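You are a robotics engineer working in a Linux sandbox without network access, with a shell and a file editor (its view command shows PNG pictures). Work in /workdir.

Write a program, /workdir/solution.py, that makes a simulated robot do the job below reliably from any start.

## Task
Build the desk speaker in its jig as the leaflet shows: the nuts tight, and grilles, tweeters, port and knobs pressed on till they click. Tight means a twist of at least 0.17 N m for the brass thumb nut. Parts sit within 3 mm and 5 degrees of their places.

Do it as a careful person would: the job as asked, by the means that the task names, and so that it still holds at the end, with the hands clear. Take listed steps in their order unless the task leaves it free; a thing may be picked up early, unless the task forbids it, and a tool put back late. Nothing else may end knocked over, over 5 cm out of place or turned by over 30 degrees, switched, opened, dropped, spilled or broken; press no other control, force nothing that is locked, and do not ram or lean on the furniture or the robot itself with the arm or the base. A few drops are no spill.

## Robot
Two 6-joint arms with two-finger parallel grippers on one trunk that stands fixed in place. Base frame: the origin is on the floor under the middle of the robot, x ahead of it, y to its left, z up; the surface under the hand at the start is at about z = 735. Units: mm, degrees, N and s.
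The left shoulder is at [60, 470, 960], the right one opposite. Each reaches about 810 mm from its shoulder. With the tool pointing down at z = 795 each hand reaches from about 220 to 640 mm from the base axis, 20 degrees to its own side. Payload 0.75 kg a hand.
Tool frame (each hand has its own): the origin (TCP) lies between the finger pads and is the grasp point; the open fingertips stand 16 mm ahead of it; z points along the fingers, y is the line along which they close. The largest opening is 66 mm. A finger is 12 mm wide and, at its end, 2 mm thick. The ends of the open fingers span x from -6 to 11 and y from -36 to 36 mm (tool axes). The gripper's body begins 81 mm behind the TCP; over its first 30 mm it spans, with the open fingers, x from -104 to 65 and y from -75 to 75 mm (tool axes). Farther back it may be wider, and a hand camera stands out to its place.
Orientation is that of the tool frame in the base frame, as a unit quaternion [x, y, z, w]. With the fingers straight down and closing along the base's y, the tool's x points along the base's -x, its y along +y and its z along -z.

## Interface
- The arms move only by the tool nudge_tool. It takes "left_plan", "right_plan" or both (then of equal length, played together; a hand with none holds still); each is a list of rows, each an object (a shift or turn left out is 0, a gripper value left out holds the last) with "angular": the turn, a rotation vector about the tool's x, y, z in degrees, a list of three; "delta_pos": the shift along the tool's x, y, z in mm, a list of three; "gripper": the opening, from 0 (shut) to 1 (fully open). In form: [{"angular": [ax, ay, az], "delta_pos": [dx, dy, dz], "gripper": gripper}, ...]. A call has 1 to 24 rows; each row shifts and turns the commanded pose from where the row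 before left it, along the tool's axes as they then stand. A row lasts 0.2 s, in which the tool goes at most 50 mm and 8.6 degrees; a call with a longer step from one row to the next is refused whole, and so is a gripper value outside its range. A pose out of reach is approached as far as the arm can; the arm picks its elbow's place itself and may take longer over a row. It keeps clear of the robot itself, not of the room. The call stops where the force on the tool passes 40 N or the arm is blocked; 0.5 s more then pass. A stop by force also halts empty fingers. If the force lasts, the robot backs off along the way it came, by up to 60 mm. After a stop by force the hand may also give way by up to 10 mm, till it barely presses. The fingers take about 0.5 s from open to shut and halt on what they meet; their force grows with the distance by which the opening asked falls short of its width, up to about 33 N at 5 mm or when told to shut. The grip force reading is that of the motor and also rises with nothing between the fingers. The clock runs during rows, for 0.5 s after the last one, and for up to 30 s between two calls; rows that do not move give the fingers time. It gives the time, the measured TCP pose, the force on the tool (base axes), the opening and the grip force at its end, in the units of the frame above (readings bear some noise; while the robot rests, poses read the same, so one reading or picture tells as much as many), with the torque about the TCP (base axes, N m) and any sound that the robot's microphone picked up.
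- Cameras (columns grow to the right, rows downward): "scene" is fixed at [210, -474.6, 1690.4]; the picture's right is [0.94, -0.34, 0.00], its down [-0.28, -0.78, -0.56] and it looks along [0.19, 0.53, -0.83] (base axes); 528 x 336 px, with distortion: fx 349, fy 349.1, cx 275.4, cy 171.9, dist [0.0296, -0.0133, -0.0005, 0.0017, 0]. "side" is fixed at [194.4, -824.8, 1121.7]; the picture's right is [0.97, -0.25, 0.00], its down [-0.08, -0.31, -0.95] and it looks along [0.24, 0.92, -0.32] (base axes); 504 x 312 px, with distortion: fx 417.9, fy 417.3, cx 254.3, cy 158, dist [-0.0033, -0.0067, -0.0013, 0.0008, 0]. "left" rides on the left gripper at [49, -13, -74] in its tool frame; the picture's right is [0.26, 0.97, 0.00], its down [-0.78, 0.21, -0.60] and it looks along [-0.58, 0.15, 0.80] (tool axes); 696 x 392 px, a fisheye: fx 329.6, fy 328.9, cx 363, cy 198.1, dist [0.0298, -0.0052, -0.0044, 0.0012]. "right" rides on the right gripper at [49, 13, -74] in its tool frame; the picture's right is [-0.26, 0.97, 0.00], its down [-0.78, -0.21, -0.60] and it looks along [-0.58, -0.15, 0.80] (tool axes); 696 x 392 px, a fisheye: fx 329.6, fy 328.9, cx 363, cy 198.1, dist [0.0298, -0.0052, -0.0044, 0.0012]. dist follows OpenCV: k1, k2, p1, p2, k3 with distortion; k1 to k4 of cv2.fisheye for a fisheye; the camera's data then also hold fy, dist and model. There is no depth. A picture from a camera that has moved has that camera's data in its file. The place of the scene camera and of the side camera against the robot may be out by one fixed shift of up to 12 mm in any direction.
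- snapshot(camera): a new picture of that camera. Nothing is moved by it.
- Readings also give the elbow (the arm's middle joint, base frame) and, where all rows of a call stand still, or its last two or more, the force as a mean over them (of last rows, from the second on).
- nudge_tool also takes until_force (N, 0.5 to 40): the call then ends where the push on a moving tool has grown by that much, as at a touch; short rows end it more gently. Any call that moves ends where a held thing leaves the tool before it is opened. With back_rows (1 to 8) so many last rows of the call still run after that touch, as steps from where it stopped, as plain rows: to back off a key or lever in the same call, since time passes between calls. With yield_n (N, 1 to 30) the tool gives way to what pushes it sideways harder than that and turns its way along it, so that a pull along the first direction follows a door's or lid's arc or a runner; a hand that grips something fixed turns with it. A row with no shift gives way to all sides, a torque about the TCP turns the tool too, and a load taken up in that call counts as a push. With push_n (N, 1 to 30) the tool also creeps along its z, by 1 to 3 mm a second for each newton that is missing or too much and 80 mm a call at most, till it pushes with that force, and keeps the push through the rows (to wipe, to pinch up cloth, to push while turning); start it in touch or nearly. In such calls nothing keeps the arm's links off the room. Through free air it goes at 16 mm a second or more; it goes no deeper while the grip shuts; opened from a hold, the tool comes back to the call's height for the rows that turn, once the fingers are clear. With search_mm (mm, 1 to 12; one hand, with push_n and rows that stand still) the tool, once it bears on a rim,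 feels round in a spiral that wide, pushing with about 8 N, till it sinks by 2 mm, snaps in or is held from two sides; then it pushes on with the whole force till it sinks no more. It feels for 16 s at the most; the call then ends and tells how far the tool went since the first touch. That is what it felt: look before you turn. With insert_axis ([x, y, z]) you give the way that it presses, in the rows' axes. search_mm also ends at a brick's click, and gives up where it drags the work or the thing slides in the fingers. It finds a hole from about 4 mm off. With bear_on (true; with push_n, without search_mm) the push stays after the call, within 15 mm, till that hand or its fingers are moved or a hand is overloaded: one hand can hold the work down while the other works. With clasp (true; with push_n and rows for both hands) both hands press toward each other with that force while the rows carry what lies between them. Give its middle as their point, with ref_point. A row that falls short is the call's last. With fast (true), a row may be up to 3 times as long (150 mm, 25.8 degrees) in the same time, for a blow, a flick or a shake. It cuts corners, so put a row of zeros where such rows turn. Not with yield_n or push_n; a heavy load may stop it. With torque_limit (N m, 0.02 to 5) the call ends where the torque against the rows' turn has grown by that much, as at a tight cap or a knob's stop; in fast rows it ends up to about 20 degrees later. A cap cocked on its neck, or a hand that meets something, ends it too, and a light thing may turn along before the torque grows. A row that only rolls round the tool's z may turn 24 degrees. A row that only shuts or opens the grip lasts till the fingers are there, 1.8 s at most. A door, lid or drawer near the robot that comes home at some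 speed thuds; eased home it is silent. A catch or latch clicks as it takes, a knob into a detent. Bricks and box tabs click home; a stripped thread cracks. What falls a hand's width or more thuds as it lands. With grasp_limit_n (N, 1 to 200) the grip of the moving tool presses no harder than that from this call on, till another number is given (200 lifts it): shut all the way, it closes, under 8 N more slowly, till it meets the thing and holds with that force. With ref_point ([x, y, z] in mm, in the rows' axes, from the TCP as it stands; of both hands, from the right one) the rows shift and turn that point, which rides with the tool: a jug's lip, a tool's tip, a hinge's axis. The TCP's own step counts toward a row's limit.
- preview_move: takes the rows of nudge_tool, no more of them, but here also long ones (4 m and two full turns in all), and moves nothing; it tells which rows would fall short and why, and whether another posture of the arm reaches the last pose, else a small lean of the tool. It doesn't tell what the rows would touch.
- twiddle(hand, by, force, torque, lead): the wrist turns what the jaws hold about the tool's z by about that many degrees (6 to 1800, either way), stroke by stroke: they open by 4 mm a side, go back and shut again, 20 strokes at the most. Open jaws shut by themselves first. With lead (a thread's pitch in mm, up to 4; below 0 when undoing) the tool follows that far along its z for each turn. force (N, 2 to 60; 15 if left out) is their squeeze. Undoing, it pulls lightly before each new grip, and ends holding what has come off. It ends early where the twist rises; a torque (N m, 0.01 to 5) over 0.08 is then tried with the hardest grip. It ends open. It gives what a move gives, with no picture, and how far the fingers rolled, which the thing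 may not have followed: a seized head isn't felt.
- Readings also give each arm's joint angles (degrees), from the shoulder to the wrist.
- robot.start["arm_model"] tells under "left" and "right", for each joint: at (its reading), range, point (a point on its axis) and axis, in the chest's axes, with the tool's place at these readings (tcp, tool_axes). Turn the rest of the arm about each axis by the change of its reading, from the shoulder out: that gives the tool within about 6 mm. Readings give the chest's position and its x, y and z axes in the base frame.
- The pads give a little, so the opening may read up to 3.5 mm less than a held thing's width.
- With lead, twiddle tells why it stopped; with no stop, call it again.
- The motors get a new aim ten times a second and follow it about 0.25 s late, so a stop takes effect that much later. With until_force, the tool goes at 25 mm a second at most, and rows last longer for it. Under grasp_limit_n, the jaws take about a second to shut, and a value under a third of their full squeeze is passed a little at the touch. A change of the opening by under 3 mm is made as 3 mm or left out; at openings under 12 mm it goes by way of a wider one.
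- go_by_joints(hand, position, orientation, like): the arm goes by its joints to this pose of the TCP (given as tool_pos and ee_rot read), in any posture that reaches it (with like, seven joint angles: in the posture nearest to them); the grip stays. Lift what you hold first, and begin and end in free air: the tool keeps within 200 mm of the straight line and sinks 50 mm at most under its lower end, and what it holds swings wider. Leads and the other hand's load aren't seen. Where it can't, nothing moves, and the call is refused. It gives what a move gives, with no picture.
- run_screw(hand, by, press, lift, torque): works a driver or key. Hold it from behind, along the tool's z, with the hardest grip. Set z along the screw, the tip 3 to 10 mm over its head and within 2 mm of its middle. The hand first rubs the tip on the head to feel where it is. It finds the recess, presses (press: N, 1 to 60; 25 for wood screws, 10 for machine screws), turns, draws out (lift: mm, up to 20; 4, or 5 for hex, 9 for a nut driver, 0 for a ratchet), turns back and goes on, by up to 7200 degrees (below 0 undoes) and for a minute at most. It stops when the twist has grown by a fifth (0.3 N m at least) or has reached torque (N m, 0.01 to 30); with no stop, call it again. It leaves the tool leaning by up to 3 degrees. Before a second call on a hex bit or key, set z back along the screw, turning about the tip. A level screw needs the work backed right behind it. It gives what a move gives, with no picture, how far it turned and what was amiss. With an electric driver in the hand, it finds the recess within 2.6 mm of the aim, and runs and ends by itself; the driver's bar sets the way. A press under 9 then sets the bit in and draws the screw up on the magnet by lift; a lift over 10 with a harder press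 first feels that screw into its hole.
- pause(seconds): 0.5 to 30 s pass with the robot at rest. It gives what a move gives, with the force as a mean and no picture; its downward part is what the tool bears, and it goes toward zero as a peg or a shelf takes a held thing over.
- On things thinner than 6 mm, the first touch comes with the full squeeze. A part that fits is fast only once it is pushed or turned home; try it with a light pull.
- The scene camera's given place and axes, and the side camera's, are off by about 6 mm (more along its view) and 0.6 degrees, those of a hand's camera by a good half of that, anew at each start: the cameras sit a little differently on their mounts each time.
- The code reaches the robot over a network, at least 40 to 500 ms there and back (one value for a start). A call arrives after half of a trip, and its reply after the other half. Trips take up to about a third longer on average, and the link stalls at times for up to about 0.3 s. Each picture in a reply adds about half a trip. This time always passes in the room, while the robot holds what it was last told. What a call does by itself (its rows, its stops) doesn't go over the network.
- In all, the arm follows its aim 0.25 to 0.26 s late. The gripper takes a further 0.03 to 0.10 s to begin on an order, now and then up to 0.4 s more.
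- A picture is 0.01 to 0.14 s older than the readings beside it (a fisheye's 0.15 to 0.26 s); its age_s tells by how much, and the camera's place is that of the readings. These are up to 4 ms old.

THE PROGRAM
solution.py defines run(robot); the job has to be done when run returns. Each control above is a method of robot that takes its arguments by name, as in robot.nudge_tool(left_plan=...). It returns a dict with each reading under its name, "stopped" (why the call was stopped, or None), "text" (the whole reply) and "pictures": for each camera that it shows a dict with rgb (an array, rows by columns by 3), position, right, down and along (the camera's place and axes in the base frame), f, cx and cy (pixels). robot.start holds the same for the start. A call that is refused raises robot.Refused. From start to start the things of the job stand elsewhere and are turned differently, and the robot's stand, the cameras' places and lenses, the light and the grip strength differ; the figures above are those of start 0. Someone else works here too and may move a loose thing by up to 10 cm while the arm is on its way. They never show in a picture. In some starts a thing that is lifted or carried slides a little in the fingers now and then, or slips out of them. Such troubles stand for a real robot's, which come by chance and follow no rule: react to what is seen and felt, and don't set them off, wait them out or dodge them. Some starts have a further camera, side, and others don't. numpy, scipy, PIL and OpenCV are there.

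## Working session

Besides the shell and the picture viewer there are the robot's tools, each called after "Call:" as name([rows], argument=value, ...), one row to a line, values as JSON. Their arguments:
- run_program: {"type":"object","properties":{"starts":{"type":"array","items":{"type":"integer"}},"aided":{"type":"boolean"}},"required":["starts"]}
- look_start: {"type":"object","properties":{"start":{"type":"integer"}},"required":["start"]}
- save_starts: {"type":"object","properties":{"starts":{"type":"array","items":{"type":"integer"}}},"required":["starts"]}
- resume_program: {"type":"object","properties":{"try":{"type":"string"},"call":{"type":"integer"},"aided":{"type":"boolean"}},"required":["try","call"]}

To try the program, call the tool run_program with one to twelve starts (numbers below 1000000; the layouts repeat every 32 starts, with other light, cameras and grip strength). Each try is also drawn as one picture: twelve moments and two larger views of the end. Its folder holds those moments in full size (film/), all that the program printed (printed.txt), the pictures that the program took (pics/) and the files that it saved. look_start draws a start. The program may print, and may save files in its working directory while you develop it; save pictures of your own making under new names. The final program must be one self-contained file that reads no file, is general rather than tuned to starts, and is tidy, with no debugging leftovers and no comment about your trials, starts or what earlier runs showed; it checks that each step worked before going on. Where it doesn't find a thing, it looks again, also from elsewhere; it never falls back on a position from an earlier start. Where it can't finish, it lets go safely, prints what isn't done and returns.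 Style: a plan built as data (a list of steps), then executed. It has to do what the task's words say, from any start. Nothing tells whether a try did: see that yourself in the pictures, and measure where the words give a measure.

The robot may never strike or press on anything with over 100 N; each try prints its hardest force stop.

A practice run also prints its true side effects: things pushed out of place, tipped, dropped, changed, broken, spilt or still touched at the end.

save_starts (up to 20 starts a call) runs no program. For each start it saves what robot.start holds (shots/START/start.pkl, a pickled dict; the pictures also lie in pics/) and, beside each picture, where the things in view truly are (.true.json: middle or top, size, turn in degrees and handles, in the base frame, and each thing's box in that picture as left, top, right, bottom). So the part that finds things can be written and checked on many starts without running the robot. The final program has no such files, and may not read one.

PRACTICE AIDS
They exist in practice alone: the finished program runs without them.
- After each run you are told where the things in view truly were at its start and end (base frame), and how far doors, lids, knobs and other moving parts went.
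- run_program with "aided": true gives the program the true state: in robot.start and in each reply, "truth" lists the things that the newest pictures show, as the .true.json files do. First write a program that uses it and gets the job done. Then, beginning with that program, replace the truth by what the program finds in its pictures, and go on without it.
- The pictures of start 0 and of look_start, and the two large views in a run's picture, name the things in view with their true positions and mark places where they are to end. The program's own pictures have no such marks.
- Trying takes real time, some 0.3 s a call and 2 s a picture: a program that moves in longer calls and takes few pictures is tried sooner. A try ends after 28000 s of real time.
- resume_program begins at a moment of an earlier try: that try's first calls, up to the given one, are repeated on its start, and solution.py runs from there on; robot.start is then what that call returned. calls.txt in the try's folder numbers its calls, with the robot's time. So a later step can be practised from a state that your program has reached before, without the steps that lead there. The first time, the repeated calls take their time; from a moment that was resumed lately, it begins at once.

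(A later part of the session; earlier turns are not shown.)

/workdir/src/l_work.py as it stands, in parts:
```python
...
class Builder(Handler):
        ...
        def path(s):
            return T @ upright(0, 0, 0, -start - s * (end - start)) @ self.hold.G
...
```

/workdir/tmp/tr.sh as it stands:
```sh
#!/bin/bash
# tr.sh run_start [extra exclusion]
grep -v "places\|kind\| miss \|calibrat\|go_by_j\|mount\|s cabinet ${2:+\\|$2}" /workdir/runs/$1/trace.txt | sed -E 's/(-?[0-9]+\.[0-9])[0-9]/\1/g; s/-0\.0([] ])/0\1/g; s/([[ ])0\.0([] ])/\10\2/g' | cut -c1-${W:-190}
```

```bash
cd /workdir; W=170 bash tmp/tr.sh 013_start0
```

```text
18 31s lacking []
18 31s LEG battery 2.5 lay_in left 0 0 [320.4 268.7 735.0] 20.9 [457.1 133.8 743.1] -89.3
21 68s sight battery 0.7 161 0.6 [-0.1 2.3 -0.3 0.1 -0.2 0]
23 73s down [-0.6 0.1 0.7]
24 74s shut 36.1 32.8 [-1.4 -0.3 0.6]
29 84s held battery 0.7 158 [0.3 0.2 -1.2 0.7 0.4 0] 0.7 [0.4 0.1 -1.3 1.9 0.6 0]
29 84s host 0.8 587 [1.2 2.8 1.2 0.2 -0.1 0]
29 84s line up [0.7 2.9 -22.8 -0.1 -0.5 0]
31 86s held battery 0.7 154 [0 0 0.1 0.5 0.3 0] 0.7 [0 0 0.1 0.9 0.4 0]
31 86s host 0.8 495 [1.1 3.3 1.2 0.2 -0.1 0]
31 86s line up [-0.8 0.7 -0.2 -0.2 -0.4 0.1]
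32 89s feed 9.2 [1.1 -1.2 10.8 -0.1 0 -0.1]
33 90s feed 6.2 [0.2 0.5 5.6 0 -0.1 0.2]
34 92s feed 2.5 [1.2 -1.4 3.6 -0.4 -0.2 0]
35 95s dipped [-0.8 -0.5 2.4 0 0.1 -0.3]
36 96s feed -2.0 [-0.8 -0.6 -0.7 -0.1 0 0]
40 102s host 0.8 897 [0.5 3.8 1.2 0.1 -0.1 0]
40 102s seated battery 0.7 145 0.6 [0.6 0.5 -0.3 1.2 0.1 -0.2]
40 102s CHECK battery [0.6 0.5 -0.3 1.2 0.1 -0.2]
40 102s LEG amplifier 3.4 lay_in left 16 0 [324.7 66.8 735.0] 10.1 [514.1 134.4 743.1] 0.6
42 108s sight amplifier 0.6 275 0.5 [-0.2 3.1 -0.9 0 -0.1 -0.1]
44 115s down [0 0.8 0.8]
45 116s shut 46.9 33.0 [0 0.8 0.8]
50 124s held amplifier 0.5 197 [-0.1 0.1 -1.9 0.1 0 -0.4] 0.5 [-0.1 0.1 -1.9 0.1 0.1 -0.4]
50 124s host 0.8 469 [-1.0 0.9 0.9 0 0 -0.1]
50 124s line up [2.4 0.8 -22.4 0 0 -0.6]
52 126s held amplifier 0.5 196 [-0.7 0 0.7 0 -1.1 0.1] 0.5 [-0.7 0 0.8 0 -1.3 0.1]
52 126s host 0.9 348 [-1.0 1.3 1.2 0 0 -0.1]
52 126s line up [-1.1 0.8 0.3 0 1.2 0]
53 128s feed 10.1 [0.6 0.3 9.6 0 0.2 0]
54 130s feed 5.1 [0.5 0.3 5.0 0 -0.1 0]
55 132s feed 0.5 [0.7 0.1 1.0 0 -0.1 0]
56 133s feed -2.0 [1.5 -0.5 0.8 0 -0.4 -0.1]
59 139s host 0.8 774 [-0.9 0.8 0.3 0 0.1 -0.1]
59 139s seated amplifier 0.8 364 0.5 [0 -0.3 1.2 -0.2 -0.6 -0.2]
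59 139s CHECK amplifier [0 -0.3 1.2 -0.2 -0.6 -0.2]
59 139s LEG divider 0.6 lay_in left 0 0 [549.5 392.2 740.0] -89.4 [483.5 92.1 743.1] 0.6
61 144s sight divider 0.7 196 0.7 [-1.0 4.6 1.7 0 1.2 0]
63 149s down [-0.2 0.3 0]
64 150s shut 4.8 32.9 [0.1 -0.7 0.4]
69 160s held divider 0.3 27 [0 -0.1 0.1 0 0 0] 0.3 [0 -0.3 0.7 1.4 -0.7 0]
69 160s host 0.8 753 [-0.7 0.9 0.6 0 0 -0.1]
69 160s line up [-0.9 0.8 -2.6 -0.2 -0.1 -0.1]
70 162s feed 65.1 [0.6 0 65.0 -0.2 0 0.0]
71 163s feed 60.4 [1.0 -0.3 60.5 -0.1 -0.2 0.1]
72 165s feed 56.0 [0.1 -0.6 55.7 -0.1 0 0]
73 166s feed 56.0 [-0.5 0 55.2 0 0.1 -0.3]
74 169s dipped [-1.5 -2.7 59.5 -0.2 -0.1 0.1]
75 171s feed 55.0 [-0.2 -2.9 59.0 -0.2 -0.3 0]
76 172s lean [-0.6 -2.2 59.1 -0.1 -0.2 -0.3]
77 175s scrub 0 -0.8 3.8 58.4 [-0.2 -0.3 0]
78 177s scrub 1.5 2.0 -5.0 58.4 [0.5 0.4 0.3]
79 180s scrub 0 0.5 4.0 57.5 [-0.4 -0.5 -0.9]
80 182s scrub -1.5 -0.7 -4.4 58.0 [0.5 0.4 0.9]
81 184s scrub -3 -2.6 3.9 57.0 [-0.2 -0.3 0.1]
82 187s scrub -1 -3.3 -6.0 56.4 [0.3 0.6 -0.7]
83 188s feed 51.9 [-0.4 -0.9 54.1 -0.1 0 -0.2]
84 190s feed 49.6 [-0.5 -0.7 49.4 0 0.0 0.2]
85 192s feed 45.0 [-0.3 -1.0 45.0 -0.1 0.1 0]
86 192s held divider 0.3 29 [0 0.3 -0.3 0.1 0 0] 0.4 [0 0.1 -1.2 0.2 -0.1 0]
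87 194s feed 31.3 [-0.3 -1.0 33.1 -0.2 0 0.1]
88 196s feed 19.1 [0.4 -1.8 24.0 -0.4 0 0]
89 197s lean [-0.1 -0.4 24.5 0 0 0]
90 199s scrub 0 -0.9 1.2 20.5 [0 0.1 -0.1]
91 201s feed 8.0 [0.8 0.4 11.0 0 0 0]
92 202s lean [0.6 0.1 10.1 0 -0.1 0]
93 205s scrub 0 0.2 1.0 6.9 [0 0.1 0.2]
94 206s feed 2.4 [0.2 0.4 1.6 0 0.0 0.1]
95 208s feed -2.0 [0.3 0.4 -0.2 0 0.0 0]
98 212s host 0.7 649 [0.1 0.3 0.5 0 0.0 0]
98 212s seated divider 0.6 106 0.6 [-3.4 -1.4 5.9 -2.0 2.8 0]
98 212s CHECK divider [-3.4 -1.4 5.9 -2.0 2.8 0]
98 212s TROUBLE divider it sits askew
98 212s LEG divider 0.3 lay_in left 0 0 [478.7 89.6 749.1] 0.6 [483.5 92.1 743.1] 0.6
100 215s sight divider 0.6 124 0.6 [0 0.3 4.4 0 0 0.0]
102 220s down [-0.4 -0.3 -0.2]
103 221s shut 4.8 33.2 [-0.5 0.7 0.9]
108 228s held divider 0.4 37 [0 -0.6 0.6 -0.3 0 -0.2] 0.4 [0 -0.3 2.3 -0.4 -0.5 -0.1]
108 228s host 0.8 655 [-0.4 0.5 0.4 0 0 -0.1]
108 228s line up [-1.2 0 -2.9 -0.4 0.2 -0.6]
109 230s feed 65.4 [-0.1 0 67.2 0 -0.2 0]
110 232s feed 62.6 [0 -0.4 63.7 -0.1 -0.2 0]
111 233s feed 59.1 [0.7 -0.3 58.9 0 0 -0.1]
112 235s feed 56.0 [0.3 0.6 54.8 0.2 0.1 0]
113 238s dipped [-2.7 -1.3 55.2 -0.1 0.2 -0.3]
114 239s feed 50.6 [-2.6 -0.4 48.6 0.1 0.3 0]
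115 241s feed 45.0 [-2.4 -0.2 43.5 0.3 0.3 0]
116 241s held divider 0.4 42 [0 -0.1 -0.2 1.3 0 -0.2] 0.6 [-5.6 -1.5 -13.2 -1.2 13.8 -2.1]
117 243s feed 29.7 [-1.0 -2.9 36.7 -0.4 0 0.1]
118 244s lean [-1.2 -2.4 36.3 -0.3 0 0.1]
119 247s scrub 0 -2.0 0.3 33.6 [0 0.0 0.1]
120 249s feed 19.6 [0.7 0.9 21.8 0 0 0.2]
121 250s feed 8.0 [0.6 0.7 9.8 -0.1 0.1 0.2]
122 252s feed 5.3 [0.7 0.9 5.6 0.1 0 0.2]
123 254s feed 1.1 [0.9 0.8 5.2 0 0.1 0.3]
126 258s host 0.7 626 [0.1 1.0 0.5 0 0.0 0]
126 258s seated divider 0.6 114 0.6 [-3.6 -2.2 6.1 -3.7 2.7 0.3]
126 258s CHECK divider [-3.6 -2.2 6.1 -3.7 2.7 0.3]
126 258s TROUBLE divider it sits askew
126 258s LEG divider 0.3 lay_in left 0 0 [478.5 87.9 749.3] 0.9 [483.5 92.1 743.1] 0.6
128 261s sight divider 0.7 130 0.7 [0.5 1.3 0.9 0.1 0.1 -0.2]
130 266s down [0.1 0.2 0.5]
131 267s shut 5.1 32.5 [-0.1 0.6 0.9]
136 273s held divider 0.4 37 [0 -0.7 0.6 -0.3 0 -0.1] 0.4 [0 -0.4 2.7 -0.5 -0.3 -0.1]
136 273s host 0.8 630 [-1.3 1.4 0.5 0 0 -0.3]
136 273s line up [-1.6 2.1 -3.2 -0.2 0.1 -0.6]
137 275s feed 65.7 [0.6 -0.4 66.2 -0.2 -0.1 0]
138 277s feed 61.7 [-0.1 1.1 60.4 0.2 0 0.0]
139 279s feed 56.0 [-1.1 0.6 53.9 0.2 0.3 0.1]
140 281s dipped [-3.3 -1.9 59.3 -0.2 0 -0.3]
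141 283s feed 54.8 [0.3 -2.1 58.6 -0.3 -0.3 -0.1]
142 284s lean [-0.2 -0.7 57.7 0 0 -0.4]
143 287s scrub 0 -0.3 2.9 56.8 [-0.2 0 0]
144 289s scrub 1.5 2.3 -5.6 56.0 [0.5 0.4 0.4]
145 291s feed 51.5 [1.2 -0.9 55.5 -0.2 -0.3 0]
146 292s lean [0 -0.1 55.3 0 0.0 0]
147 295s scrub 0 0.3 4.2 54.7 [-0.4 -0.3 0.3]
148 297s scrub 1.5 2.4 -3.8 52.8 [0.6 0.5 0.4]
149 299s feed 45.0 [1.9 -2.2 51.7 -0.4 -0.4 0.1]
150 300s lean [-0.7 2.1 51.7 0.4 0.1 -0.3]
151 302s scrub 0 -0.3 2.3 50.9 [-0.1 0 0.3]
152 305s scrub 1.5 1.3 -4.0 49.1 [0.4 0.3 0.3]
153 306s feed 45.0 [0.7 -1.2 48.7 -0.3 -0.1 0.1]
154 308s lean [0.7 -0.8 48.6 -0.2 -0.3 -0.1]
155 310s scrub 0 -0.3 3.7 48.3 [-0.2 -0.4 0.4]
156 313s scrub 1.5 0.1 -5.5 46.9 [0.4 0.8 0.6]
157 315s scrub 0 1.8 2.5 47.4 [0 -0.2 -0.9]
158 318s scrub -1.5 -0.2 -5.3 45.7 [0.4 0.5 1.1]
159 319s feed 45.0 [0.1 0 45.5 0 0 0.2]
160 319s held divider 0.4 41 [0 -0.1 -0.2 1.0 -0.3 -1.5] 0.5 [-1.1 -1.2 -9.2 0 10.2 -3.0]
161 321s feed 31.8 [2.2 -2.3 36.4 -0.4 -0.5 0.3]
162 322s lean [1.7 -0.5 36.4 -0.1 -0.4 0.1]
163 325s scrub 0 -1.1 3.7 35.7 [-0.2 -0.3 0]
164 327s scrub 1.5 4.5 -2.9 36.0 [0 0.4 1.0]
165 330s scrub 0 -0.9 3.3 35.8 [-0.2 -0.3 -1.3]
166 332s scrub -1.5 3.3 -1.7 36.4 [0 -0.1 1.8]
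167 334s scrub -3 -2.3 4.2 35.6 [-0.1 -0.1 0.3]
168 337s scrub -1 2.9 -2.2 37.7 [0.1 -0.1 0.3]
169 339s scrub 1 -1.8 4.2 35.7 [-0.2 -0.3 1.1]
170 342s scrub 3 5.1 -3.1 36.0 [0.1 0 -0.4]
171 344s scrub 1 -3.0 4.8 35.7 [-0.1 -0.1 0.3]
172 347s scrub -2 3.5 -2.7 37.2 [0.1 0 1.6]
174 349s held divider 0.4 40 [0.1 0.4 0 -0.8 -0.3 -1.4] 0.5 [-1.6 -0.8 -11.0 -1.5 2.9 -1.9]
174 349s host 0.8 646 [-1.7 1.7 0.9 0 0 0]
174 349s line up [11.5 -23.8 2.2 -1.1 -4.7 -2.8]
176 352s held divider 0.4 37 [-0.1 -0.3 0.3 -0.1 0 0] 0.5 [0.1 -0.6 -4.3 -1.0 10.3 -1.0]
176 352s host 0.8 634 [-1.8 1.8 0.7 0 0 0]
176 352s line up [9.3 -0.8 0.6 -1.3 -10.4 -1.0]
178 354s held divider 0.5 45 [0 0 0 0.9 -0.1 0.1] 0.7 [1.5 -0.4 -6.2 -0.5 3.2 0]
178 354s host 0.8 707 [-2.0 2.1 0.5 -0.1 0.1 -0.2]
178 354s line up [4.4 -0.7 -4.9 -0.9 -2.9 0]
180 357s held divider 0.6 42 [0 0 0 0 0 0.1] 0.7 [-0.1 0 -0.3 -0.1 -2.8 0.4]
180 357s host 0.8 687 [-2.4 2.0 0.4 -0.1 0.1 -0.2]
180 357s line up [-1.0 -0.6 -0.6 -0.1 0 0.0]
181 359s feed 63.1 [-0.1 0.6 62.0 0.1 0 0.0]
182 361s feed 57.4 [0.5 -0.6 57.5 0 0 -0.1]
183 362s feed 56.0 [0 -0.9 55.1 -0.2 0.1 0.1]
184 365s dipped [-2.7 -2.2 55.5 0 0.4 -0.1]
185 367s feed 51.0 [0.6 0.3 50.2 0.1 -0.2 0]
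186 368s feed 45.0 [-0.1 -0.1 45.5 -0.1 0 0]
187 368s held divider 0.6 41 [-0.1 0 0.4 0 -0.1 -0.2] 0.6 [-1.1 0 1.0 0 -1.8 -0.1]
188 371s feed 31.1 [-0.1 -0.9 34.8 0 0 0]
189 372s lean [-1.1 -1.2 34.4 -0.1 0.2 0]
190 374s scrub 0 -3.2 1.2 33.4 [-0.2 0.2 0.3]
191 377s scrub 1.5 -0.3 -5.9 31.4 [0.1 1.0 1.4]
192 378s feed 17.4 [2.1 -3.7 28.4 -0.5 -0.3 0.4]
193 380s lean [0.1 -0.7 28.5 -0.2 0.1 0]
194 382s scrub 0 -0.7 1.6 28.3 [-0.3 0.1 0]
195 385s scrub 1.5 0.3 -1.6 28.5 [-0.6 0.4 1.7]
196 387s scrub 0 -1.2 1.8 28.2 [-0.3 0 -0.8]
197 390s scrub -1.5 -0.4 -1.4 28.4 [-0.2 0.2 1.5]
198 392s scrub -3 -2.3 3.8 28.3 [-0.1 -0.2 -0.5]
199 394s scrub -1 -0.1 -1.8 28.4 [-0.3 0.3 0.4]
200 397s scrub 1 -0.5 1.6 28.2 [-0.4 0 0.9]
201 399s scrub 3 0 -2.3 28.5 [-0.7 0.5 0]
202 402s scrub 1 -0.5 4.0 28.1 [-0.4 -0.1 0]
203 404s scrub -2 -0.6 -2.2 28.4 [-0.3 0.2 1.2]
205 407s held divider 0.6 43 [-0.4 0.2 -0.7 0 0.2 -0.7] 0.7 [0 0 -1.6 0 -1.2 -0.6]
205 407s host 0.8 677 [-1.8 2.0 0.6 -0.1 0.1 -0.3]
205 407s line up [10.8 -5.4 0.7 0.6 -5.5 -2.0]
207 410s held divider 0.6 41 [0 0 0.3 0 0 0.1] 0.6 [0 0 1.1 -0.1 -3.1 0.3]
207 410s host 0.8 674 [-2.3 2.2 0.3 -0.1 0.1 -0.3]
207 410s line up [-0.7 0.9 -1.4 0.2 -0.1 0]
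208 412s feed 63.9 [0.2 0.5 63.9 0 -0.2 0.1]
209 414s feed 59.4 [-0.2 0.4 58.8 0.2 0 0.0]
210 415s feed 56.0 [0.2 -0.4 55.7 -0.1 -0.1 0]
211 418s dipped [-4.1 -1.0 55.0 -0.1 0.1 -0.1]
212 420s feed 50.4 [1.8 0.3 51.0 0 -0.2 0.1]
213 421s feed 45.0 [0.9 -1.0 45.5 -0.1 0 0]
214 421s held divider 0.6 39 [0 0 -0.1 0 0.0 0] 0.7 [0 0 1.2 0 -3.4 0.1]
215 423s feed 31.6 [0.4 -0.2 32.2 0 0 0]
216 425s feed 18.1 [0.9 -3.7 28.4 -0.4 -0.4 0]
217 426s lean [-1.5 0.1 28.6 0 0.2 0]
218 429s scrub 0 -1.7 2.2 28.6 [-0.3 0 0.0]
219 431s scrub 1.5 0.3 -3.2 28.7 [0 0.6 1.1]
220 434s scrub 0 0.2 2.0 28.6 [-0.2 0 -0.9]
221 436s scrub -1.5 0 -3.8 28.6 [0 0.4 1.2]
222 439s scrub -3 -2.7 3.5 28.3 [-0.1 -0.1 -0.2]
223 441s scrub -1 -2.4 -5.4 28.3 [0 0.8 -0.2]
224 444s scrub 1 -0.6 2.9 28.3 [-0.3 0.2 1.4]
225 446s scrub 3 2.2 -3.6 28.4 [-0.2 0.5 -0.6]
226 449s scrub 1 0.8 3.8 28.3 [-0.3 0 0.5]
227 451s scrub -2 -0.2 -4.9 28.1 [0 0.7 0.4]
232 458s held divider 0.5 38 [-0.7 0.1 1.1 0 0 -0.5] 0.6 [-1.1 -0.1 -0.6 -0.4 -10.7 0.5]
233 461s feed 20.1 [0.9 -0.8 21.2 -0.1 -0.1 0.1]
234 462s feed 16.6 [1.3 -1.2 21.1 -0.1 -0.2 -0.1]
235 464s lean [-0.3 0.2 21.2 0 0.1 0.3]
236 466s scrub 0 -0.9 3.4 21.2 [-0.2 0 0.0]
237 468s scrub 1.5 0.3 -3.8 21.1 [0.3 0.5 0.6]
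238 471s scrub 0 0.4 2.3 21.2 [-0.1 0 -1.0]
239 473s scrub -1.5 0 -5.4 20.8 [0.5 0.5 1.0]
240 476s scrub -3 -2.4 2.6 21.0 [-0.3 -0.3 -0.3]
241 478s scrub -1 -2.8 -4.4 20.9 [0.1 0.6 -0.7]
242 481s scrub 1 0 2.4 20.8 [-0.3 0.1 0.9]
243 483s scrub 3 3.3 -5.6 20.8 [0.2 0.5 -1.1]
244 486s scrub 1 0.8 3.3 21.0 [-0.2 -0.2 0.5]
245 488s scrub -2 0.3 -5.3 20.9 [0.5 0.6 0.6]
246 491s TROUBLE divider it does not go in
246 491s LEG divider 0.3 lay_in left 0 0 [479.5 89.3 749.3] 0.6 [483.5 92.1 743.1] 0.6
248 493s sight divider 0.6 128 0.6 [-0.9 0.3 -0.2 1.0 0 1.1]
250 498s down [-1.9 0.8 -0.6]
251 499s shut 4.8 32.9 [-1.8 0.4 -0.1]
256 505s held divider 0.3 0 [0 0 0 0.0 0 0.0] 0.2 [0.4 -0.3 2.8 -3.3 8.5 1.9]
256 505s host 0.8 654 [-0.5 1.0 0.7 0 0 -0.1]
256 505s line up [-1.2 0.7 -0.3 -0.2 0 -0.3]
257 507s feed 62.8 [0.5 -0.5 63.5 -0.1 0 0.2]
258 509s feed 58.9 [0.3 0.1 58.4 0.1 0 -0.2]
259 511s feed 56.0 [0.3 0.4 57.5 0 0.0 -0.2]
260 513s dipped [-3.5 -1.6 54.6 0 0.5 -0.1]
261 515s feed 50.0 [0.4 -0.9 50.6 0 0.1 -0.1]
262 517s feed 45.0 [0 0 45.7 0 0 -0.1]
263 517s held divider 0.3 0 [0 0 0 0.0 0 0.0] 0.2 [0.6 -1.6 4.1 -3.0 4.2 0.5]
264 519s feed 31.7 [-0.4 0.5 31.7 0.1 0 -0.1]
265 521s feed 17.6 [-0.1 0 16.8 0 0.2 0.1]
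266 522s feed 8.0 [1.4 0.3 8.6 0 -0.2 0]
267 524s feed 4.1 [1.1 -0.1 4.9 0 -0.1 0]
268 526s feed 0.4 [1.5 -0.6 4.9 -0.2 -0.2 0]
271 530s host 0.7 656 [-0.1 1.3 0.7 0 0.0 0]
271 530s seated divider 0.4 70 0.4 [0 -1.7 0.4 1.8 1.2 -0.4]
271 530s CHECK divider [0 -1.7 0.4 1.8 1.2 -0.4]
271 530s LEG divider 0.6 lay_in left 0 0 [593.5 392.5 740.0] -89.4 [482.6 176.1 743.1] 0.6
273 535s sight divider 0.7 194 0.7 [-0.4 -1.1 0.8 0 1.2 0]
275 541s down [-0.2 -0.4 0.3]
276 542s shut 4.8 33.3 [-0.2 -0.5 0.5]
281 551s held divider 0.4 37 [0 -0.1 0.1 0 0 -0.1] 0.5 [-0.4 -1.0 0.6 5.1 4.8 -1.0]
281 551s host 0.7 610 [-0.5 1.0 0.9 0 0.1 -0.1]
281 551s line up [-0.5 0.3 -2.3 -0.1 0 0.0]
282 553s feed 64.8 [0.6 -0.6 66.0 0 0.1 0]
283 555s feed 61.4 [1.5 -0.4 62.0 -0.1 -0.2 0]
284 556s feed 57.5 [-0.2 -0.2 57.2 -0.1 -0.1 0]
285 558s feed 56.0 [-0.2 -0.3 55.1 0 0.0 0]
286 560s dipped [-1.1 -0.2 55.4 -0.2 0.3 0.1]
287 562s feed 50.8 [-0.4 -0.2 49.8 -0.2 0.1 0]
288 564s feed 45.0 [0 -0.1 44.8 0.1 0 0.0]
289 564s held divider 0.4 32 [0 0 0 0 0 0.1] 0.5 [-5.8 -2.6 -13.0 2.2 14.9 -2.6]
291 566s held divider 0.6 53 [-0.1 0 -0.4 0 0.1 0] 0.7 [-0.6 -1.1 -7.6 -0.2 -10.8 1.8]
291 566s host 0.7 509 [-0.5 1.1 1.3 0 0 -0.1]
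291 566s line up [9.6 4.8 3.3 2.4 -20.2 -2.5]
293 569s held divider 0.6 49 [0 0.1 0 0.1 -0.1 -0.3] 0.5 [0 0 -0.9 0 -1.2 -0.1]
293 569s host 0.7 627 [-1.2 1.5 0.5 -0.1 0.1 -0.3]
293 569s line up [-0.1 1.9 -1.4 0.3 0.1 -0.4]
294 571s feed 63.9 [0.4 -0.2 64.0 -0.1 -0.2 -0.1]
295 572s feed 59.5 [1.0 -0.2 60.3 0 -0.3 0]
296 574s feed 56.0 [0.1 0.4 54.8 0 0.1 0]
297 577s dipped [0 -0.9 59.8 -0.1 0 0.1]
298 578s feed 55.2 [0 -1.3 58.8 -0.2 0 0.1]
299 580s lean [-0.9 0 58.6 0 0.3 0.1]
300 582s scrub 0 -0.3 2.0 58.7 [-0.5 0 0.1]
301 585s scrub 1.5 1.8 -3.1 58.4 [0 0.5 1.7]
302 587s scrub 0 -1.2 3.7 58.6 [-0.4 0 -1.1]
303 590s scrub -1.5 0.4 -2.6 58.2 [-0.1 0.3 1.8]
304 592s scrub -3 -4.4 2.6 57.5 [-0.4 0 0.0]
305 594s scrub -1 1.4 -3.4 57.8 [-0.1 0.3 0.3]
306 597s scrub 1 0.4 1.9 57.8 [-0.2 0.1 1.4]
307 599s scrub 3 1.9 -6.0 56.8 [0.2 0.9 -0.6]
308 602s scrub 1 -0.6 2.8 57.2 [-0.3 0 0.5]
309 604s scrub -2 0.3 -3.6 58.1 [-0.2 0.5 1.2]
311 606s held divider 0.4 36 [0 0.1 0 0.0 -0.3 -0.7] 0.5 [-1.1 -1.2 0 3.0 -2.5 -1.1]
311 606s host 0.7 601 [-2.3 1.8 0.4 -0.1 0 -0.2]
311 606s line up [4.5 -2.2 -0.8 0.6 -5.3 -1.8]
313 609s held divider 0.6 49 [-0.1 -0.6 0.3 1.3 -0.3 -0.2] 0.6 [-1.3 -0.6 -0.3 1.1 -2.5 0.2]
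313 609s host 0.7 607 [-2.5 1.8 0.4 -0.1 0.1 -0.2]
313 609s line up [-1.4 1.1 -0.6 1.2 0.3 0.3]
314 611s feed 63.1 [0.3 1.1 63.1 -0.1 0 0]
315 612s feed 58.6 [0.1 1.0 58.5 0.1 0.1 0]
316 614s feed 56.0 [1.3 0 56.5 0 -0.2 -0.1]
317 617s dipped [-0.1 -0.2 56.3 -0.1 0 0.1]
318 618s feed 51.8 [0.1 -1.4 55.4 -0.1 -0.2 0.1]
319 620s lean [0 -1.2 55.2 -0.3 0 0.2]
320 622s scrub 0 0 2.5 55.6 [-0.4 0 0.5]
321 624s scrub 1.5 3.0 -4.1 54.7 [0.1 0.5 1.2]
322 627s scrub 0 -1.7 3.9 55.5 [-0.5 0.1 -1.0]
323 630s scrub -1.5 0.5 -1.3 56.2 [-0.1 0.1 1.9]
324 632s scrub -3 -4.5 3.7 54.5 [-0.5 0 -0.2]
325 634s scrub -1 1.6 -2.0 55.4 [-0.4 0.2 0.3]
326 637s scrub 1 -0.1 3.4 54.8 [-0.4 -0.1 1.4]
327 639s scrub 3 1.2 -6.1 52.9 [0 1.0 -0.8]
328 641s feed 45.0 [1.0 -1.6 49.9 0 -0.5 -0.2]
329 642s lean [0.6 -1.4 50.0 -0.4 0 0.1]
330 645s scrub 0 0.3 2.2 50.3 [-0.2 0.1 0.5]
331 647s scrub 1.5 3.6 -1.8 49.9 [-0.3 0.3 1.7]
332 650s scrub 0 -1.2 2.2 49.2 [-0.1 0 -1.0]
333 652s scrub -1.5 1.7 -0.8 50.6 [-0.4 0.1 2.0]
334 654s scrub -3 -0.5 2.3 48.8 [0.1 0 -0.1]
335 657s scrub -1 0.8 -0.2 50.1 [-0.1 0 0.8]
336 659s scrub 1 0.9 1.6 48.8 [-0.2 0 1.4]
337 662s scrub 3 3.7 -2.5 51.0 [-0.2 0.2 0.1]
338 664s scrub 1 -0.1 1.9 48.7 [0 0.0 0.5]
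339 667s scrub -2 1.7 -1.2 51.1 [-0.3 0 1.9]
344 676s held divider 0.4 33 [0.3 0.6 0.5 -2.0 0.5 1.6] 0.8 [-1.0 0.7 -0.7 -2.1 12.8 0.5]
345 679s feed 28.5 [4.3 -2.5 35.7 0 -1.4 -0.5]
346 680s lean [0.1 2.8 34.2 0.8 -0.3 -0.3]
347 682s scrub 0 4.1 2.3 33.9 [0.9 -0.5 0.1]
348 685s scrub 1.5 4.3 -5.4 33.1 [1.4 0.2 -0.2]
349 686s feed 28.6 [1.1 0.4 33.9 -0.1 0 0.4]
350 688s lean [-2.7 2.8 32.5 1.2 0.3 -0.9]
351 690s scrub 0 3.2 0 29.7 [0.9 0.4 0.5]
352 692s feed 25.2 [-0.3 -0.3 25.4 0 0.3 0.2]
353 694s feed 20.8 [0 -0.2 22.7 0 0.3 0.7]
354 695s feed 18.1 [0.6 -0.4 20.2 -0.1 0.3 0.9]
355 697s feed 15.7 [0.7 -0.4 18.0 -0.2 0.3 1.2]
356 699s feed 13.5 [0.9 -0.5 17.7 -0.2 0.3 1.3]
357 700s lean [0.1 -0.9 17.5 0.6 0.2 0.5]
358 702s scrub 0 0 0.8 17.2 [0.4 0.3 1.0]
359 705s scrub 1.5 2.6 -2.6 16.9 [1.2 0.2 1.0]
360 707s scrub 0 4.1 0.7 16.7 [0.6 0.6 0.3]
361 710s scrub -1.5 3.0 -2.7 16.5 [1.3 0.1 1.3]
362 712s scrub -3 1.4 1.0 15.7 [0.8 0.1 1.2]
363 714s scrub -1 1.0 -1.8 16.2 [0.9 0.2 0.4]
364 717s scrub 1 1.0 0.9 15.8 [0.5 0.3 1.6]
365 719s scrub 3 1.5 -2.2 16.1 [0.9 0.1 -0.1]
366 722s scrub 1 2.1 0.9 15.7 [0.7 0.4 1.3]
367 724s scrub -2 1.4 -2.7 16.2 [1.3 0.1 1.1]
368 727s TROUBLE divider it does not go in
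368 727s LEG divider 0.6 lay_in left 0 0 [593.2 391.0 740.0] -89.4 [482.6 176.1 743.1] 0.6
370 729s sight divider 0.7 188 0.7 [-0.2 5.5 0.8 0 0.2 0.1]
372 735s down [-0.4 -0.9 0.7]
373 736s shut 4.8 33.1 [-0.2 -0.8 0.9]
378 745s held divider 0.4 38 [0 -0.1 0.1 0 0 0] 0.5 [-0.2 -0.8 0.8 4.0 2.7 -0.5]
378 745s host 0.7 604 [-1.8 1.6 0.2 0 0.1 0]
378 745s line up [-2.8 2.2 -3.1 0 0.2 -0.1]
380 747s held divider 0.4 39 [0 0 0 0 0 0.0] 0.6 [-3.4 -1.6 -6.9 2.4 22.3 -4.1]
380 747s host 0.7 570 [-1.8 1.4 1.0 0 0 -0.1]
380 747s line up [18.0 3.8 -2.0 3.0 -22.5 -4.0]
382 750s held divider 0.7 57 [-0.3 0.1 -1.0 0.2 0.7 -0.3] 0.7 [0.5 0.1 -0.1 0.6 6.5 -1.5]
382 750s host 0.7 543 [-2.6 1.6 -0.1 -0.1 0.2 -0.3]
382 750s line up [-1.7 1.6 -2.5 0.3 -0.3 -0.4]
383 752s feed 65.0 [-0.1 0 65.7 0 0 0]
384 754s feed 61.2 [0 -0.7 62.1 -0.1 0 -0.2]
385 756s feed 57.6 [0 -0.7 58.4 -0.1 0 -0.1]
386 757s feed 56.0 [-0.1 -0.8 56.7 -0.2 0 -0.1]
387 760s dipped [-1.9 -1.6 55.9 0 0 -0.1]
388 762s feed 51.3 [-0.3 0.7 51.0 0.1 0.2 -0.1]
389 763s feed 45.0 [0.5 -0.8 47.3 -0.1 0 0.1]
390 763s held divider 0.4 37 [0 -0.1 0.2 0 -0.1 -0.4] 0.4 [0.3 0 1.3 0 -1.3 -0.3]
391 766s feed 33.1 [2.1 -3.2 41.9 -0.7 -0.8 0.1]
392 767s lean [0.8 0.4 42.9 -0.4 0.3 0.5]
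393 769s scrub 0 -0.9 2.7 42.2 [-0.4 0 0.3]
394 772s scrub 1.5 4.5 -2.5 42.8 [-0.5 0.4 1.9]
395 774s scrub 0 -0.2 2.2 41.3 [-0.4 -0.1 -0.8]
396 776s scrub -1.5 0.9 -0.9 44.4 [-0.5 0.1 2.0]
397 779s scrub -3 -2.8 3.2 41.9 [-0.2 -0.1 -0.1]
398 781s scrub -1 1.0 -1.2 44.1 [-0.6 0.1 1.0]
399 784s scrub 1 -1.0 2.9 41.2 [-0.4 0 1.4]
400 786s scrub 3 3.6 -1.9 42.8 [-0.6 0.2 0.5]
401 789s scrub 1 -1.4 3.1 41.4 [-0.2 0 0.8]
402 791s scrub -2 0.7 -1.0 44.6 [-0.6 0 1.7]
404 794s held divider 0.5 48 [-0.8 -0.7 -1.2 2.5 -0.8 -1.4] 0.6 [-1.9 -0.8 -2.5 1.7 -7.4 -0.2]
404 794s host 0.7 599 [-2.6 1.9 0.3 -0.1 0.1 -0.2]
404 794s line up [2.5 1.4 -0.7 3.6 -4.3 -2.0]
406 796s held divider 0.6 51 [-0.1 -0.2 -0.1 0.4 0.1 -0.1] 0.5 [1.5 0 5.0 2.1 6.9 -1.9]
406 796s host 0.8 563 [-2.6 2.0 0 -0.1 0.2 -0.3]
406 796s line up [-0.7 2.1 -2.4 0.5 0.2 0]
407 798s feed 65.0 [0 -1.1 66.0 -0.3 -0.1 0]
408 800s feed 61.4 [0 -1.2 62.3 -0.4 0 0]
409 801s feed 57.8 [0.1 -1.2 57.3 -0.2 0 0]
```

```bash
cd /workdir; cat tmp/dev.py; ls runs/013_start0 | head -50 | tr '\n' ' '; ls runs/013_start0/pics | head -5
```

```text
import sys,glob,pickle,json,time
for f in sorted(glob.glob('/workdir/src/[a-z]_*.py')): exec(compile(open(f).read(),f,'exec'))
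np.set_printoptions(suppress=True,precision=2,linewidth=200)
def loadpic(f):
    p=json.load(open(f.replace('.png','.json')))
    p={k:(np.array(v) if isinstance(v,list) else v) for k,v in p.items()}
    p['rgb']=cv2.imread(f)[...,::-1].copy(); return p
def campose(p): return pose(p['position'],Rotation.from_matrix(np.array([p['right'],p['down'],p['along']]).T).as_matrix())
def overlay(view,things,s=2,box=None,others=(),gamma=.8,rgb=None):
    im=view.image if rgb is None else rgb
    im=(255*(np.clip(im,0,255)/255.)**gamma*np.where(view.free,1,.8)[...,None]).astype(np.uint8)[...,::-1]
    x0,y0,x1,y1=box or (0,0,*view.size)
    z=cv2.warpAffine(im,np.array([[s,0,-x0*s],[0,s,-y0*s]],float),(int((x1-x0)*s),int((y1-y0)*s)),flags=cv2.INTER_CUBIC)
    for i,(sh,T) in enumerate(things):
        rows,st=sh.seen(view,T,[t for j,t in enumerate(things) if j!=i]+list(others),most=5000)
        if not len(rows): continue
        px,n=view.normals(apply(T,rows[:,:3]),rows[:,3:6]@T[:3,:3].T); off,m=view.edge_offsets(px,n,st,2)
        for p,o,k in zip(px,off,m): cv2.circle(z,tuple(np.rint((p-[x0,y0])*s*16).astype(int)),14,(0,255,0) if abs(o)<1 and k>.02 else (255,0,255),-1,cv2.LINE_AA,4)
    return z
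def tile(ims,cols,out='/workdir/tmp/a.png'):
    ims=list(ims)
    while len(ims)%cols: ims.append(np.zeros_like(ims[0]))
    cv2.imwrite(out,np.vstack([np.hstack(ims[i:i+cols]) for i in range(0,len(ims),cols)]))
def trace(*a): print(*[np.round(x,2) if isinstance(x,(float,np.ndarray)) else x for x in a])
NAMES={'amplifier':'control amplifier','battery':'battery pack','divider':'ply divider','pad':'damping pad','baffle':'front baffle','nut':'brass thumb nut','driver':'full range driver','grille':'driver grille','tweeter':'small tweeter'}
def trace_fit(*a): pass
calls.txt film film.png log.pkl o0021_sight.jpg o0029_host.jpg o0031_host.jpg o0040_host.jpg o0040_seated.jpg o0042_sight.jpg o0050_host.jpg o0052_host.jpg o0059_host.jpg o0059_seated.jpg o0061_sight.jpg o0069_host.jpg o0098_host.jpg o0098_seated.jpg o0100_sight.jpg o0108_host.jpg o0126_host.jpg o0126_seated.jpg o0128_sight.jpg o0136_host.jpg o0174_host.jpg o0176_host.jpg o0178_host.jpg o0180_host.jpg o0205_host.jpg o0207_host.jpg o0248_sight.jpg o0256_host.jpg o0271_host.jpg o0271_seated.jpg o0273_sight.jpg o0281_host.jpg o0291_host.jpg o0293_host.jpg o0311_host.jpg o0313_host.jpg o0370_sight.jpg o0378_host.jpg o0380_host.jpg o0382_host.jpg o0404_host.jpg o0406_host.jpg pics printed.txt solution.py trace.txt 000_left.json
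000_left.png
000_right.json
000_right.png
000_scene.json
```

```bash
cd /workdir; cat src/b_shape.py src/c_view.py
```

```text
# ---------------------------------------------------------------------------------------------
# Shapes: coloured boxes and upright cylinders
# ---------------------------------------------------------------------------------------------

SIDE_SHADE = 0.55


def box(x, y, z, colour, edges=True):
    return "box", np.array([sorted(x), sorted(y), sorted(z)], float).T.ravel(), colour, edges


def cylinder(x, y, z, diameter, colour, edges=True):
    return "cylinder", np.array([x, y, z[0], diameter / 2, 0, z[1]], float), colour, edges


def spot(x, y, z, diameter, colour):
    """A hole or a round patch in a top face."""
    return cylinder(x, y, (z, z + 0.02), diameter, colour)


def span(middle, size):
    return middle - size / 2, middle + size / 2


class Shape:
    """A rigid thing made of solids, with points spread along its edges."""

    def __init__(self, solids, spacing=3.0):
        solids = sorted(solids, key=lambda solid: solid[0])
        self.solids = solids
        self.boxes = np.array([s[1] for s in solids if s[0] == "box"]).reshape(-1, 6)
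        self.cylinders = np.array([s[1] for s in solids if s[0] == "cylinder"]).reshape(-1, 6)
        self.colours = np.array([s[2] for s in solids], float)
        self.spacing = spacing
        rows = [np.c_[points, tangents, np.full(len(points), i)]
                for i, (kind, size, _, edges) in enumerate(solids) if edges
                for points, tangents in (self._box_edges if kind == "box" else self._rims)(size)]
        self.rigid_edges = np.vstack(rows + [np.zeros((0, 7))])
        ends = np.vstack([self.boxes[:, :3], self.boxes[:, 3:]] + [
            [[x - r, y - r, z0], [x + r, y + r, z1]] for x, y, z0, r, _, z1 in self.cylinders])
        self.low, self.high = ends.min(0), ends.max(0)

    def _spread(self, start, end):
        count = max(1, int(np.linalg.norm(end - start) / self.spacing))
        along = (np.arange(count) + 0.5)[:, None] / count
        return start + along * (end - start), np.tile(unit(end - start), (count, 1))

    def _box_edges(self, size):
        for axis in range(3):
            for a in (0, 3):
                for b in (0, 3):
                    i, j = (axis + 1) % 3, (axis + 2) % 3
                    start = size[:3].copy()
                    start[i], start[j] = size[i + a], size[j + b]
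                    end = start.copy()
                    end[axis] = size[axis + 3]
                    if end[axis] - start[axis] > 1.0:
                        yield self._spread(start, end)

    def _rims(self, size):
        x, y, z0, radius, _, z1 = size
        angle = np.linspace(0, 2 * np.pi, max(10, int(2 * np.pi * radius / self.spacing)), False)
        c, s = np.cos(angle), np.sin(angle)
        for z in (z1, z0) if z1 - z0 > 0.5 else (z1,):
            yield np.c_[x + radius * c, y + radius * s, z + 0 * c], np.c_[-s, c, 0 * c]

    def edges(self, eye):
        """Rows of point, tangent and solid, with the cylinders' outlines as seen from the eye."""
        rows = [self.rigid_edges]
        for i, (x, y, z0, radius, _, z1) in enumerate(self.cylinders, len(self.boxes)):
            away = np.hypot(eye[0] - x, eye[1] - y)
            if self.solids[i][3] and z1 - z0 > 2 and away > radius * 1.2:
                for side in (-1, 1):
                    a = np.arctan2(eye[1] - y, eye[0] - x) + side * np.arccos(radius / away)
                    foot = np.array([x + radius * np.cos(a), y + radius * np.sin(a), z0])
                    points, tangents = self._spread(foot, foot + (z1 - z0) * UP)
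                    rows.append(np.c_[points, tangents, np.full(len(points), i)])
        return np.vstack(rows)

    def cast(self, eye, rays):
        """How far each ray goes till it meets the shape, and the colour there."""
        reach = np.full(len(rays), np.inf)
        colour = np.zeros((len(rays), 3))
        inverse = 1 / np.where(np.abs(rays) < 1e-9, 1e-9, rays)
        a, b = (self.low - eye) * inverse, (self.high - eye) * inverse
        near = np.flatnonzero(np.minimum(a, b).max(1) <= np.maximum(a, b).min(1))
        if not len(near):
            return reach, colour
        rays, inverse = rays[near], inverse[near]

        def slab(table, axis):
            a = np.outer(inverse[:, axis], table[:, axis] - eye[axis])
            b = np.outer(inverse[:, axis], table[:, axis + 3] - eye[axis])
            return np.minimum(a, b), np.maximum(a, b)

        (x0, x1), (y0, y1) = slab(self.boxes, 0), slab(self.boxes, 1)
        offset = self.cylinders[:, :2] - eye[:2]
        flat = np.maximum((rays[:, :2] ** 2).sum(1), 1e-12)[:, None]
        middle = rays[:, :2] @ offset.T / flat
        half = middle ** 2 - ((offset ** 2).sum(1) - self.cylinders[:, 3] ** 2) / flat
        half = np.where(half > 0, np.sqrt(np.abs(half)), -1.0)
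        side_in = np.hstack([np.maximum(x0, y0), middle - half])
        side_out = np.hstack([np.minimum(x1, y1), middle + half])
        top_in, top_out = slab(np.vstack([self.boxes, self.cylinders]), 2)
        enter = np.maximum(side_in, top_in)
        enter[(enter > np.minimum(side_out, top_out)) | (enter < 0)] = np.inf
        first = np.arange(len(rays)), enter.argmin(1)
        reach[near] = enter[first]
        shade = np.where(top_in[first] > side_in[first], 1.0, SIDE_SHADE)
        colour[near] = self.colours[first[1]] * shade[:, None]
        return reach, colour

    def seen(self, view, T, others=(), most=500):
        """The edge points in sight, with the colour step that is expected across each."""
        rows = self.edges(apply(inv(T), view.eye))
        rows = rows[view.shows(view.project(apply(T, rows[:, :3])))]
        if len(rows) > 4 * most:
            rows = rows[np.linspace(0, len(rows) - 1, 4 * most).astype(int)]
        points = apply(T, rows[:, :3])
        pixels, normals = view.normals(points, rows[:, 3:6] @ T[:3, :3].T)
        rays = view.rays(np.vstack([pixels, pixels - 1.3 * normals, pixels + 1.3 * normals]))
        reach, colour, _ = cast_scene([(self, T), *others], view.eye, rays)
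        reach, colour = reach.reshape(3, -1), colour.reshape(3, -1, 3)
        step = colour[2] - colour[1]
        contrast = np.linalg.norm(step, axis=1) / (np.linalg.norm(colour[1] + colour[2], axis=1) + 1)
        seen = (reach[0] > np.linalg.norm(points - view.eye, axis=1) - 0.3) & (contrast > 0.06)
        return rows[seen], unit(step[seen])


def cast_scene(things, eye, rays):
    """Casts rays against (shape, pose) pairs and the table: their reach, colour and thing."""
    reach = np.where(rays[:, 2] < 0, (TABLE - 0.5 - eye[2]) / np.minimum(rays[:, 2], -1e-9), 1e5)
    colour = np.tile(np.array(GREY, float), (len(rays), 1))
    which = np.full(len(rays), -1)
    for i, (shape, T) in enumerate(things):
        far, seen = shape.cast(apply(inv(T), eye), rays @ T[:3, :3])
        nearer = far < reach + (30 if i == 0 else 0) * (which < 0)
        reach[nearer], colour[nearer], which[nearer] = far[nearer], seen[nearer], i
    return reach, colour, which


# ---------------------------------------------------------------------------------------------
# Pictures, and fitting shapes to their edges
# ---------------------------------------------------------------------------------------------

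class Fit:
    """A fitted pose: how well it is pinned down, and what share of its edges was found."""

    def __init__(self, T, information=None, share=0.0, count=0):
        self.T, self.information, self.share, self.count = T, information, share, count


class View:
    """One picture of a hand's fisheye camera, with the camera's pose T."""

    def __init__(self, picture, T):
        self.T = T
        self.image = cv2.GaussianBlur(picture["rgb"].astype(np.float32), (0, 0), 0.7)
        self.focal = np.array([picture["f"], picture.get("fy", picture["f"])])
        self.centre = np.array([picture["cx"], picture["cy"]])
        self.dist = np.asarray(picture["dist"], float)
        self.size = np.array(self.image.shape[1::-1])
        self.free = np.zeros(self.image.shape[:2], np.uint8)
        cv2.circle(self.free, tuple(int(c) for c in self.centre), int(1.08 * self.focal[0]), 1, -1)
        self.free[:3] = self.free[-3:] = self.free[:, :3] = self.free[:, -3:] = 0

    @property
    def eye(self):
        return self.T[:3, 3]

    def _bent(self, angle):
        return angle * np.polyval(np.r_[self.dist[::-1], 1], angle ** 2)

    def project(self, points):
        local = (points - self.eye) @ self.T[:3, :3]
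        radius = np.maximum(np.hypot(local[..., 0], local[..., 1]), 1e-9)
        angle = np.arctan2(radius, local[..., 2])
        bent = np.where(angle < 1.4, self._bent(angle), angle + 0.1)
        return self.centre + self.focal * local[..., :2] * (bent / radius)[..., None]

    def rays(self, pixels):
        flat = (np.asarray(pixels, float) - self.centre) / self.focal
        bent = np.maximum(np.linalg.norm(flat, axis=-1), 1e-9)
        angle = bent
        for _ in range(4):
            angle = angle + bent - self._bent(angle)
        local = np.concatenate([flat * (np.sin(angle) / bent)[..., None], np.cos(angle)[..., None]], -1)
        return local @ self.T[:3, :3].T

    def on_level(self, pixels, z):
        rays = self.rays(pixels)
        return self.eye + rays * ((z - self.eye[2]) / np.minimum(rays[..., 2:], -1e-3))

    def sample(self, pixels, image=None):
        image = self.image if image is None else image
        grid = np.asarray(pixels, np.float32).reshape(len(pixels), -1, 2)
        values = cv2.remap(image, grid, None, cv2.INTER_LINEAR, borderMode=cv2.BORDER_REPLICATE)
        return values.reshape(np.shape(pixels)[:-1] + image.shape[2:])

    def shows(self, pixels):
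        u = np.clip(np.rint(pixels), 0, self.size - 1).astype(int)
        return self.free[u[..., 1], u[..., 0]] > 0

    def hide(self, corners, margin=7):
        """Takes a convex piece of the hand out of what the picture is said to show."""
        along = np.linspace(0, 1, 6)[:, None, None, None]
        pixels = self.project((corners[:, None] * along + corners[None] * (1 - along)).reshape(-1, 3))
        hull = cv2.convexHull(np.rint(pixels).astype(np.int32))
        cv2.fillConvexPoly(self.free, hull, 0)
        cv2.polylines(self.free, [hull], True, 0, margin)

    def normals(self, points, tangents):
        pixels = self.project(points)
        along = unit(self.project(points + 0.1 * tangents) - pixels)
        return pixels, np.c_[-along[:, 1], along[:, 0]]

    def edge_offsets(self, pixels, normals, steps, reach):
        """How far along its normal each edge lies in the picture, and how marked it is."""
        offsets = np.arange(-reach - 1.5, reach + 1.6, 0.5)
        line = pixels[:, None] + offsets[None, :, None] * normals[:, None]
        aside = np.c_[normals[:, 1], -normals[:, 0]][:, None]
        profile = sum(self.sample(line + k * aside) for k in (-1.2, 0, 1.2)) / 3
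        change = profile[:, 2:] - profile[:, :-2]
        size = np.linalg.norm(change, axis=2)
        agreement = np.einsum("nkc,nc->nk", change, steps) / (size + 1e-3)
        slope = size * np.clip(0.25 + 1.5 * agreement, 0, 1) * self.shows(line[:, 1:-1])
        middle = slope[:, 1:-1]
        peak = (middle >= slope[:, :-2]) & (middle > slope[:, 2:])
        marked = middle / (np.linalg.norm(profile[:, 2:-2], axis=2) + 60)
        merit = np.minimum(marked, 0.1) * peak * np.exp(-0.8 * (offsets[2:-2] / reach) ** 2)
        i, k = np.arange(len(pixels)), merit.argmax(1)
        a, b, c = slope[i, k], slope[i, k + 1], slope[i, k + 2]
        fine = np.clip(0.25 * (c - a) / np.maximum(2 * b - a - c, 1e-6), -0.3, 0.3)
        return offsets[2:-2][k] + fine, marked[i, k] * peak[i, k]

    def fit(self, shape, start, leeway, pivot=None, others=(), reaches=(6, 3, 2), prior=None):
        """Moves the shape from its start pose onto the picture's edges.

        leeway: how far the pose may be from the prior, as a twist about the pivot."""
        prior = start if prior is None else prior
        pivot = prior[:3, 3] if pivot is None else pivot
        stiffness = np.diag(1 / np.square(leeway)) if np.ndim(leeway) == 1 else np.linalg.inv(leeway)
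        twist = twist_between(prior, start, pivot)
        for reach in reaches:
            T = twisted(prior, twist, pivot)
            rows, steps = shape.seen(self, T, others)
            if len(rows) < 6:
                return Fit(T)
            points = apply(T, rows[:, :3])
            pixels, normals = self.normals(points, rows[:, 3:6] @ T[:3, :3].T)
            offsets, marked = self.edge_offsets(pixels, normals, steps, reach)
            pull = np.stack([((self.project(points + 0.1 * e) - pixels) * normals).sum(1) * 10
                             for e in np.eye(3)], 1)
            J = np.hstack([pull, np.radians(np.cross(points - pivot - twist[:3], pull))])
            trust = np.clip((marked - 0.012) / 0.04, 0, 1) * min(1.0, 60 / len(rows))
            change = np.zeros(6)
            for scale in np.geomspace(reach, max(0.5, reach / 6), 7):
                weight = trust / (1 + ((offsets - J @ change) / scale) ** 2) ** 2 / max(0.5, reach / 6) ** 2
                information = J.T @ (J * weight[:, None])
                change = np.linalg.solve(information + stiffness, J.T @ (weight * offsets) - stiffness @ twist)
            twist = twist_between(prior, twisted(T, change, pivot + twist[:3]), pivot)
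        found = (np.abs(offsets - J @ change) < 1.0) & (marked > 0.02)
        return Fit(twisted(prior, twist, pivot), information, found.mean(), int(found.sum()))

    def best_shifts(self, shape, T, radius, others=(), count=1):
        """The shifts in the picture that lay most of the shape's edges on matching ones."""
        rows, steps = shape.seen(self, T, others, most=300)
        if len(rows) < 6:
            return []
        pick = np.linspace(0, len(rows) - 1, min(len(rows), 250)).astype(int)
        rows, steps = rows[pick], steps[pick]
        pixels, normals = self.normals(apply(T, rows[:, :3]), rows[:, 3:6] @ T[:3, :3].T)
        soft = cv2.GaussianBlur(self.image, (0, 0), 1.5)
        scale = (self.free / (np.linalg.norm(soft, axis=2) + 60))[..., None].astype(np.float32)
        slopes = np.dstack([np.gradient(soft, axis=1) * scale, np.gradient(soft, axis=0) * scale])
        slopes = np.pad(slopes, ((radius, radius), (radius, radius), (0, 0)))
        total = np.zeros((radius + 1, radius + 1), np.float32)
        for (u, v), normal, step in zip(np.rint(pixels).astype(int), normals, steps):
            patch = slopes[v:v + 2 * radius + 1:2, u:u + 2 * radius + 1:2]
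            total += np.clip(patch @ np.outer(normal, step).ravel().astype(np.float32), -0.01, 0.03)
        peaks = np.argwhere(total == cv2.dilate(total, np.ones((5, 5))))
        peaks = peaks[np.argsort(-total[tuple(peaks.T)])[:count]]
        return [(total[v, u] / len(rows) / 0.03, pixels.mean(0), 2.0 * np.array([u, v]) - radius)
                for v, u in peaks]

    def search(self, shape, prior, leeway, pivot, radius, others=(), variants=(), tries=2):
        """Fits a shape that may be far from its prior in the picture."""
        starts = []
        for T in (prior, *variants):
            for score, middle, shift in self.best_shifts(shape, T, radius, others, tries):
                a, b = self.rays([middle, middle + shift])
                starts.append((score, turned(T, rot(np.degrees(np.cross(a, b))), self.eye)))
        starts.sort(key=lambda start: -start[0])
        fits = [self.fit(shape, T, leeway, pivot, others, (12, 8, 5, 3, 2), prior) for _, T in starts[:tries]]
        return max(fits, key=lambda fit: fit.share, default=Fit(prior))
```

```bash
cd /workdir; cat > tmp/ov.py <<'E'
import sys,cv2,numpy as np
# ov.py run cols name... (overlay jpgs; optional crop via env C=x0,y0,x1,y1 ; scale S)
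import os
run=sys.argv[1]; cols=int(sys.argv[2]); ims=[]
S=float(os.environ.get('S',0.6)); C=os.environ.get('C')
import glob
for n in sys.argv[3:]:
    r=run
    if '/' in n: r,n=n.split('/'); r=run.split('_')[0]+'_start'+r
    num,_,tag=n.partition('_')
    f=sorted(glob.glob(f'/workdir/runs/{r}/o{int(num):04d}_{tag}*.jpg'))[-1]
    im=cv2.imread(f)
    if C: x0,y0,x1,y1=map(int,C.split(',')); im=im[y0:y1,x0:x1]
    im=cv2.resize(im,None,fx=S,fy=S,interpolation=cv2.INTER_AREA)
    cv2.putText(im,r[-2:].strip('t')+' '+os.path.basename(f)[1:-4],(4,16),0,.5,(0,255,255),1,cv2.LINE_AA); ims.append(im)
while len(ims)%cols: ims.append(ims[0]*0)
cv2.imwrite('/workdir/tmp/a.png',np.vstack([np.hstack(ims[i:i+cols]) for i in range(0,len(ims),cols)]))
E
python3 tmp/ov.py 013_start0 2 61 69 98_seated 108 271_seated 281
```

```text
(no output)
```

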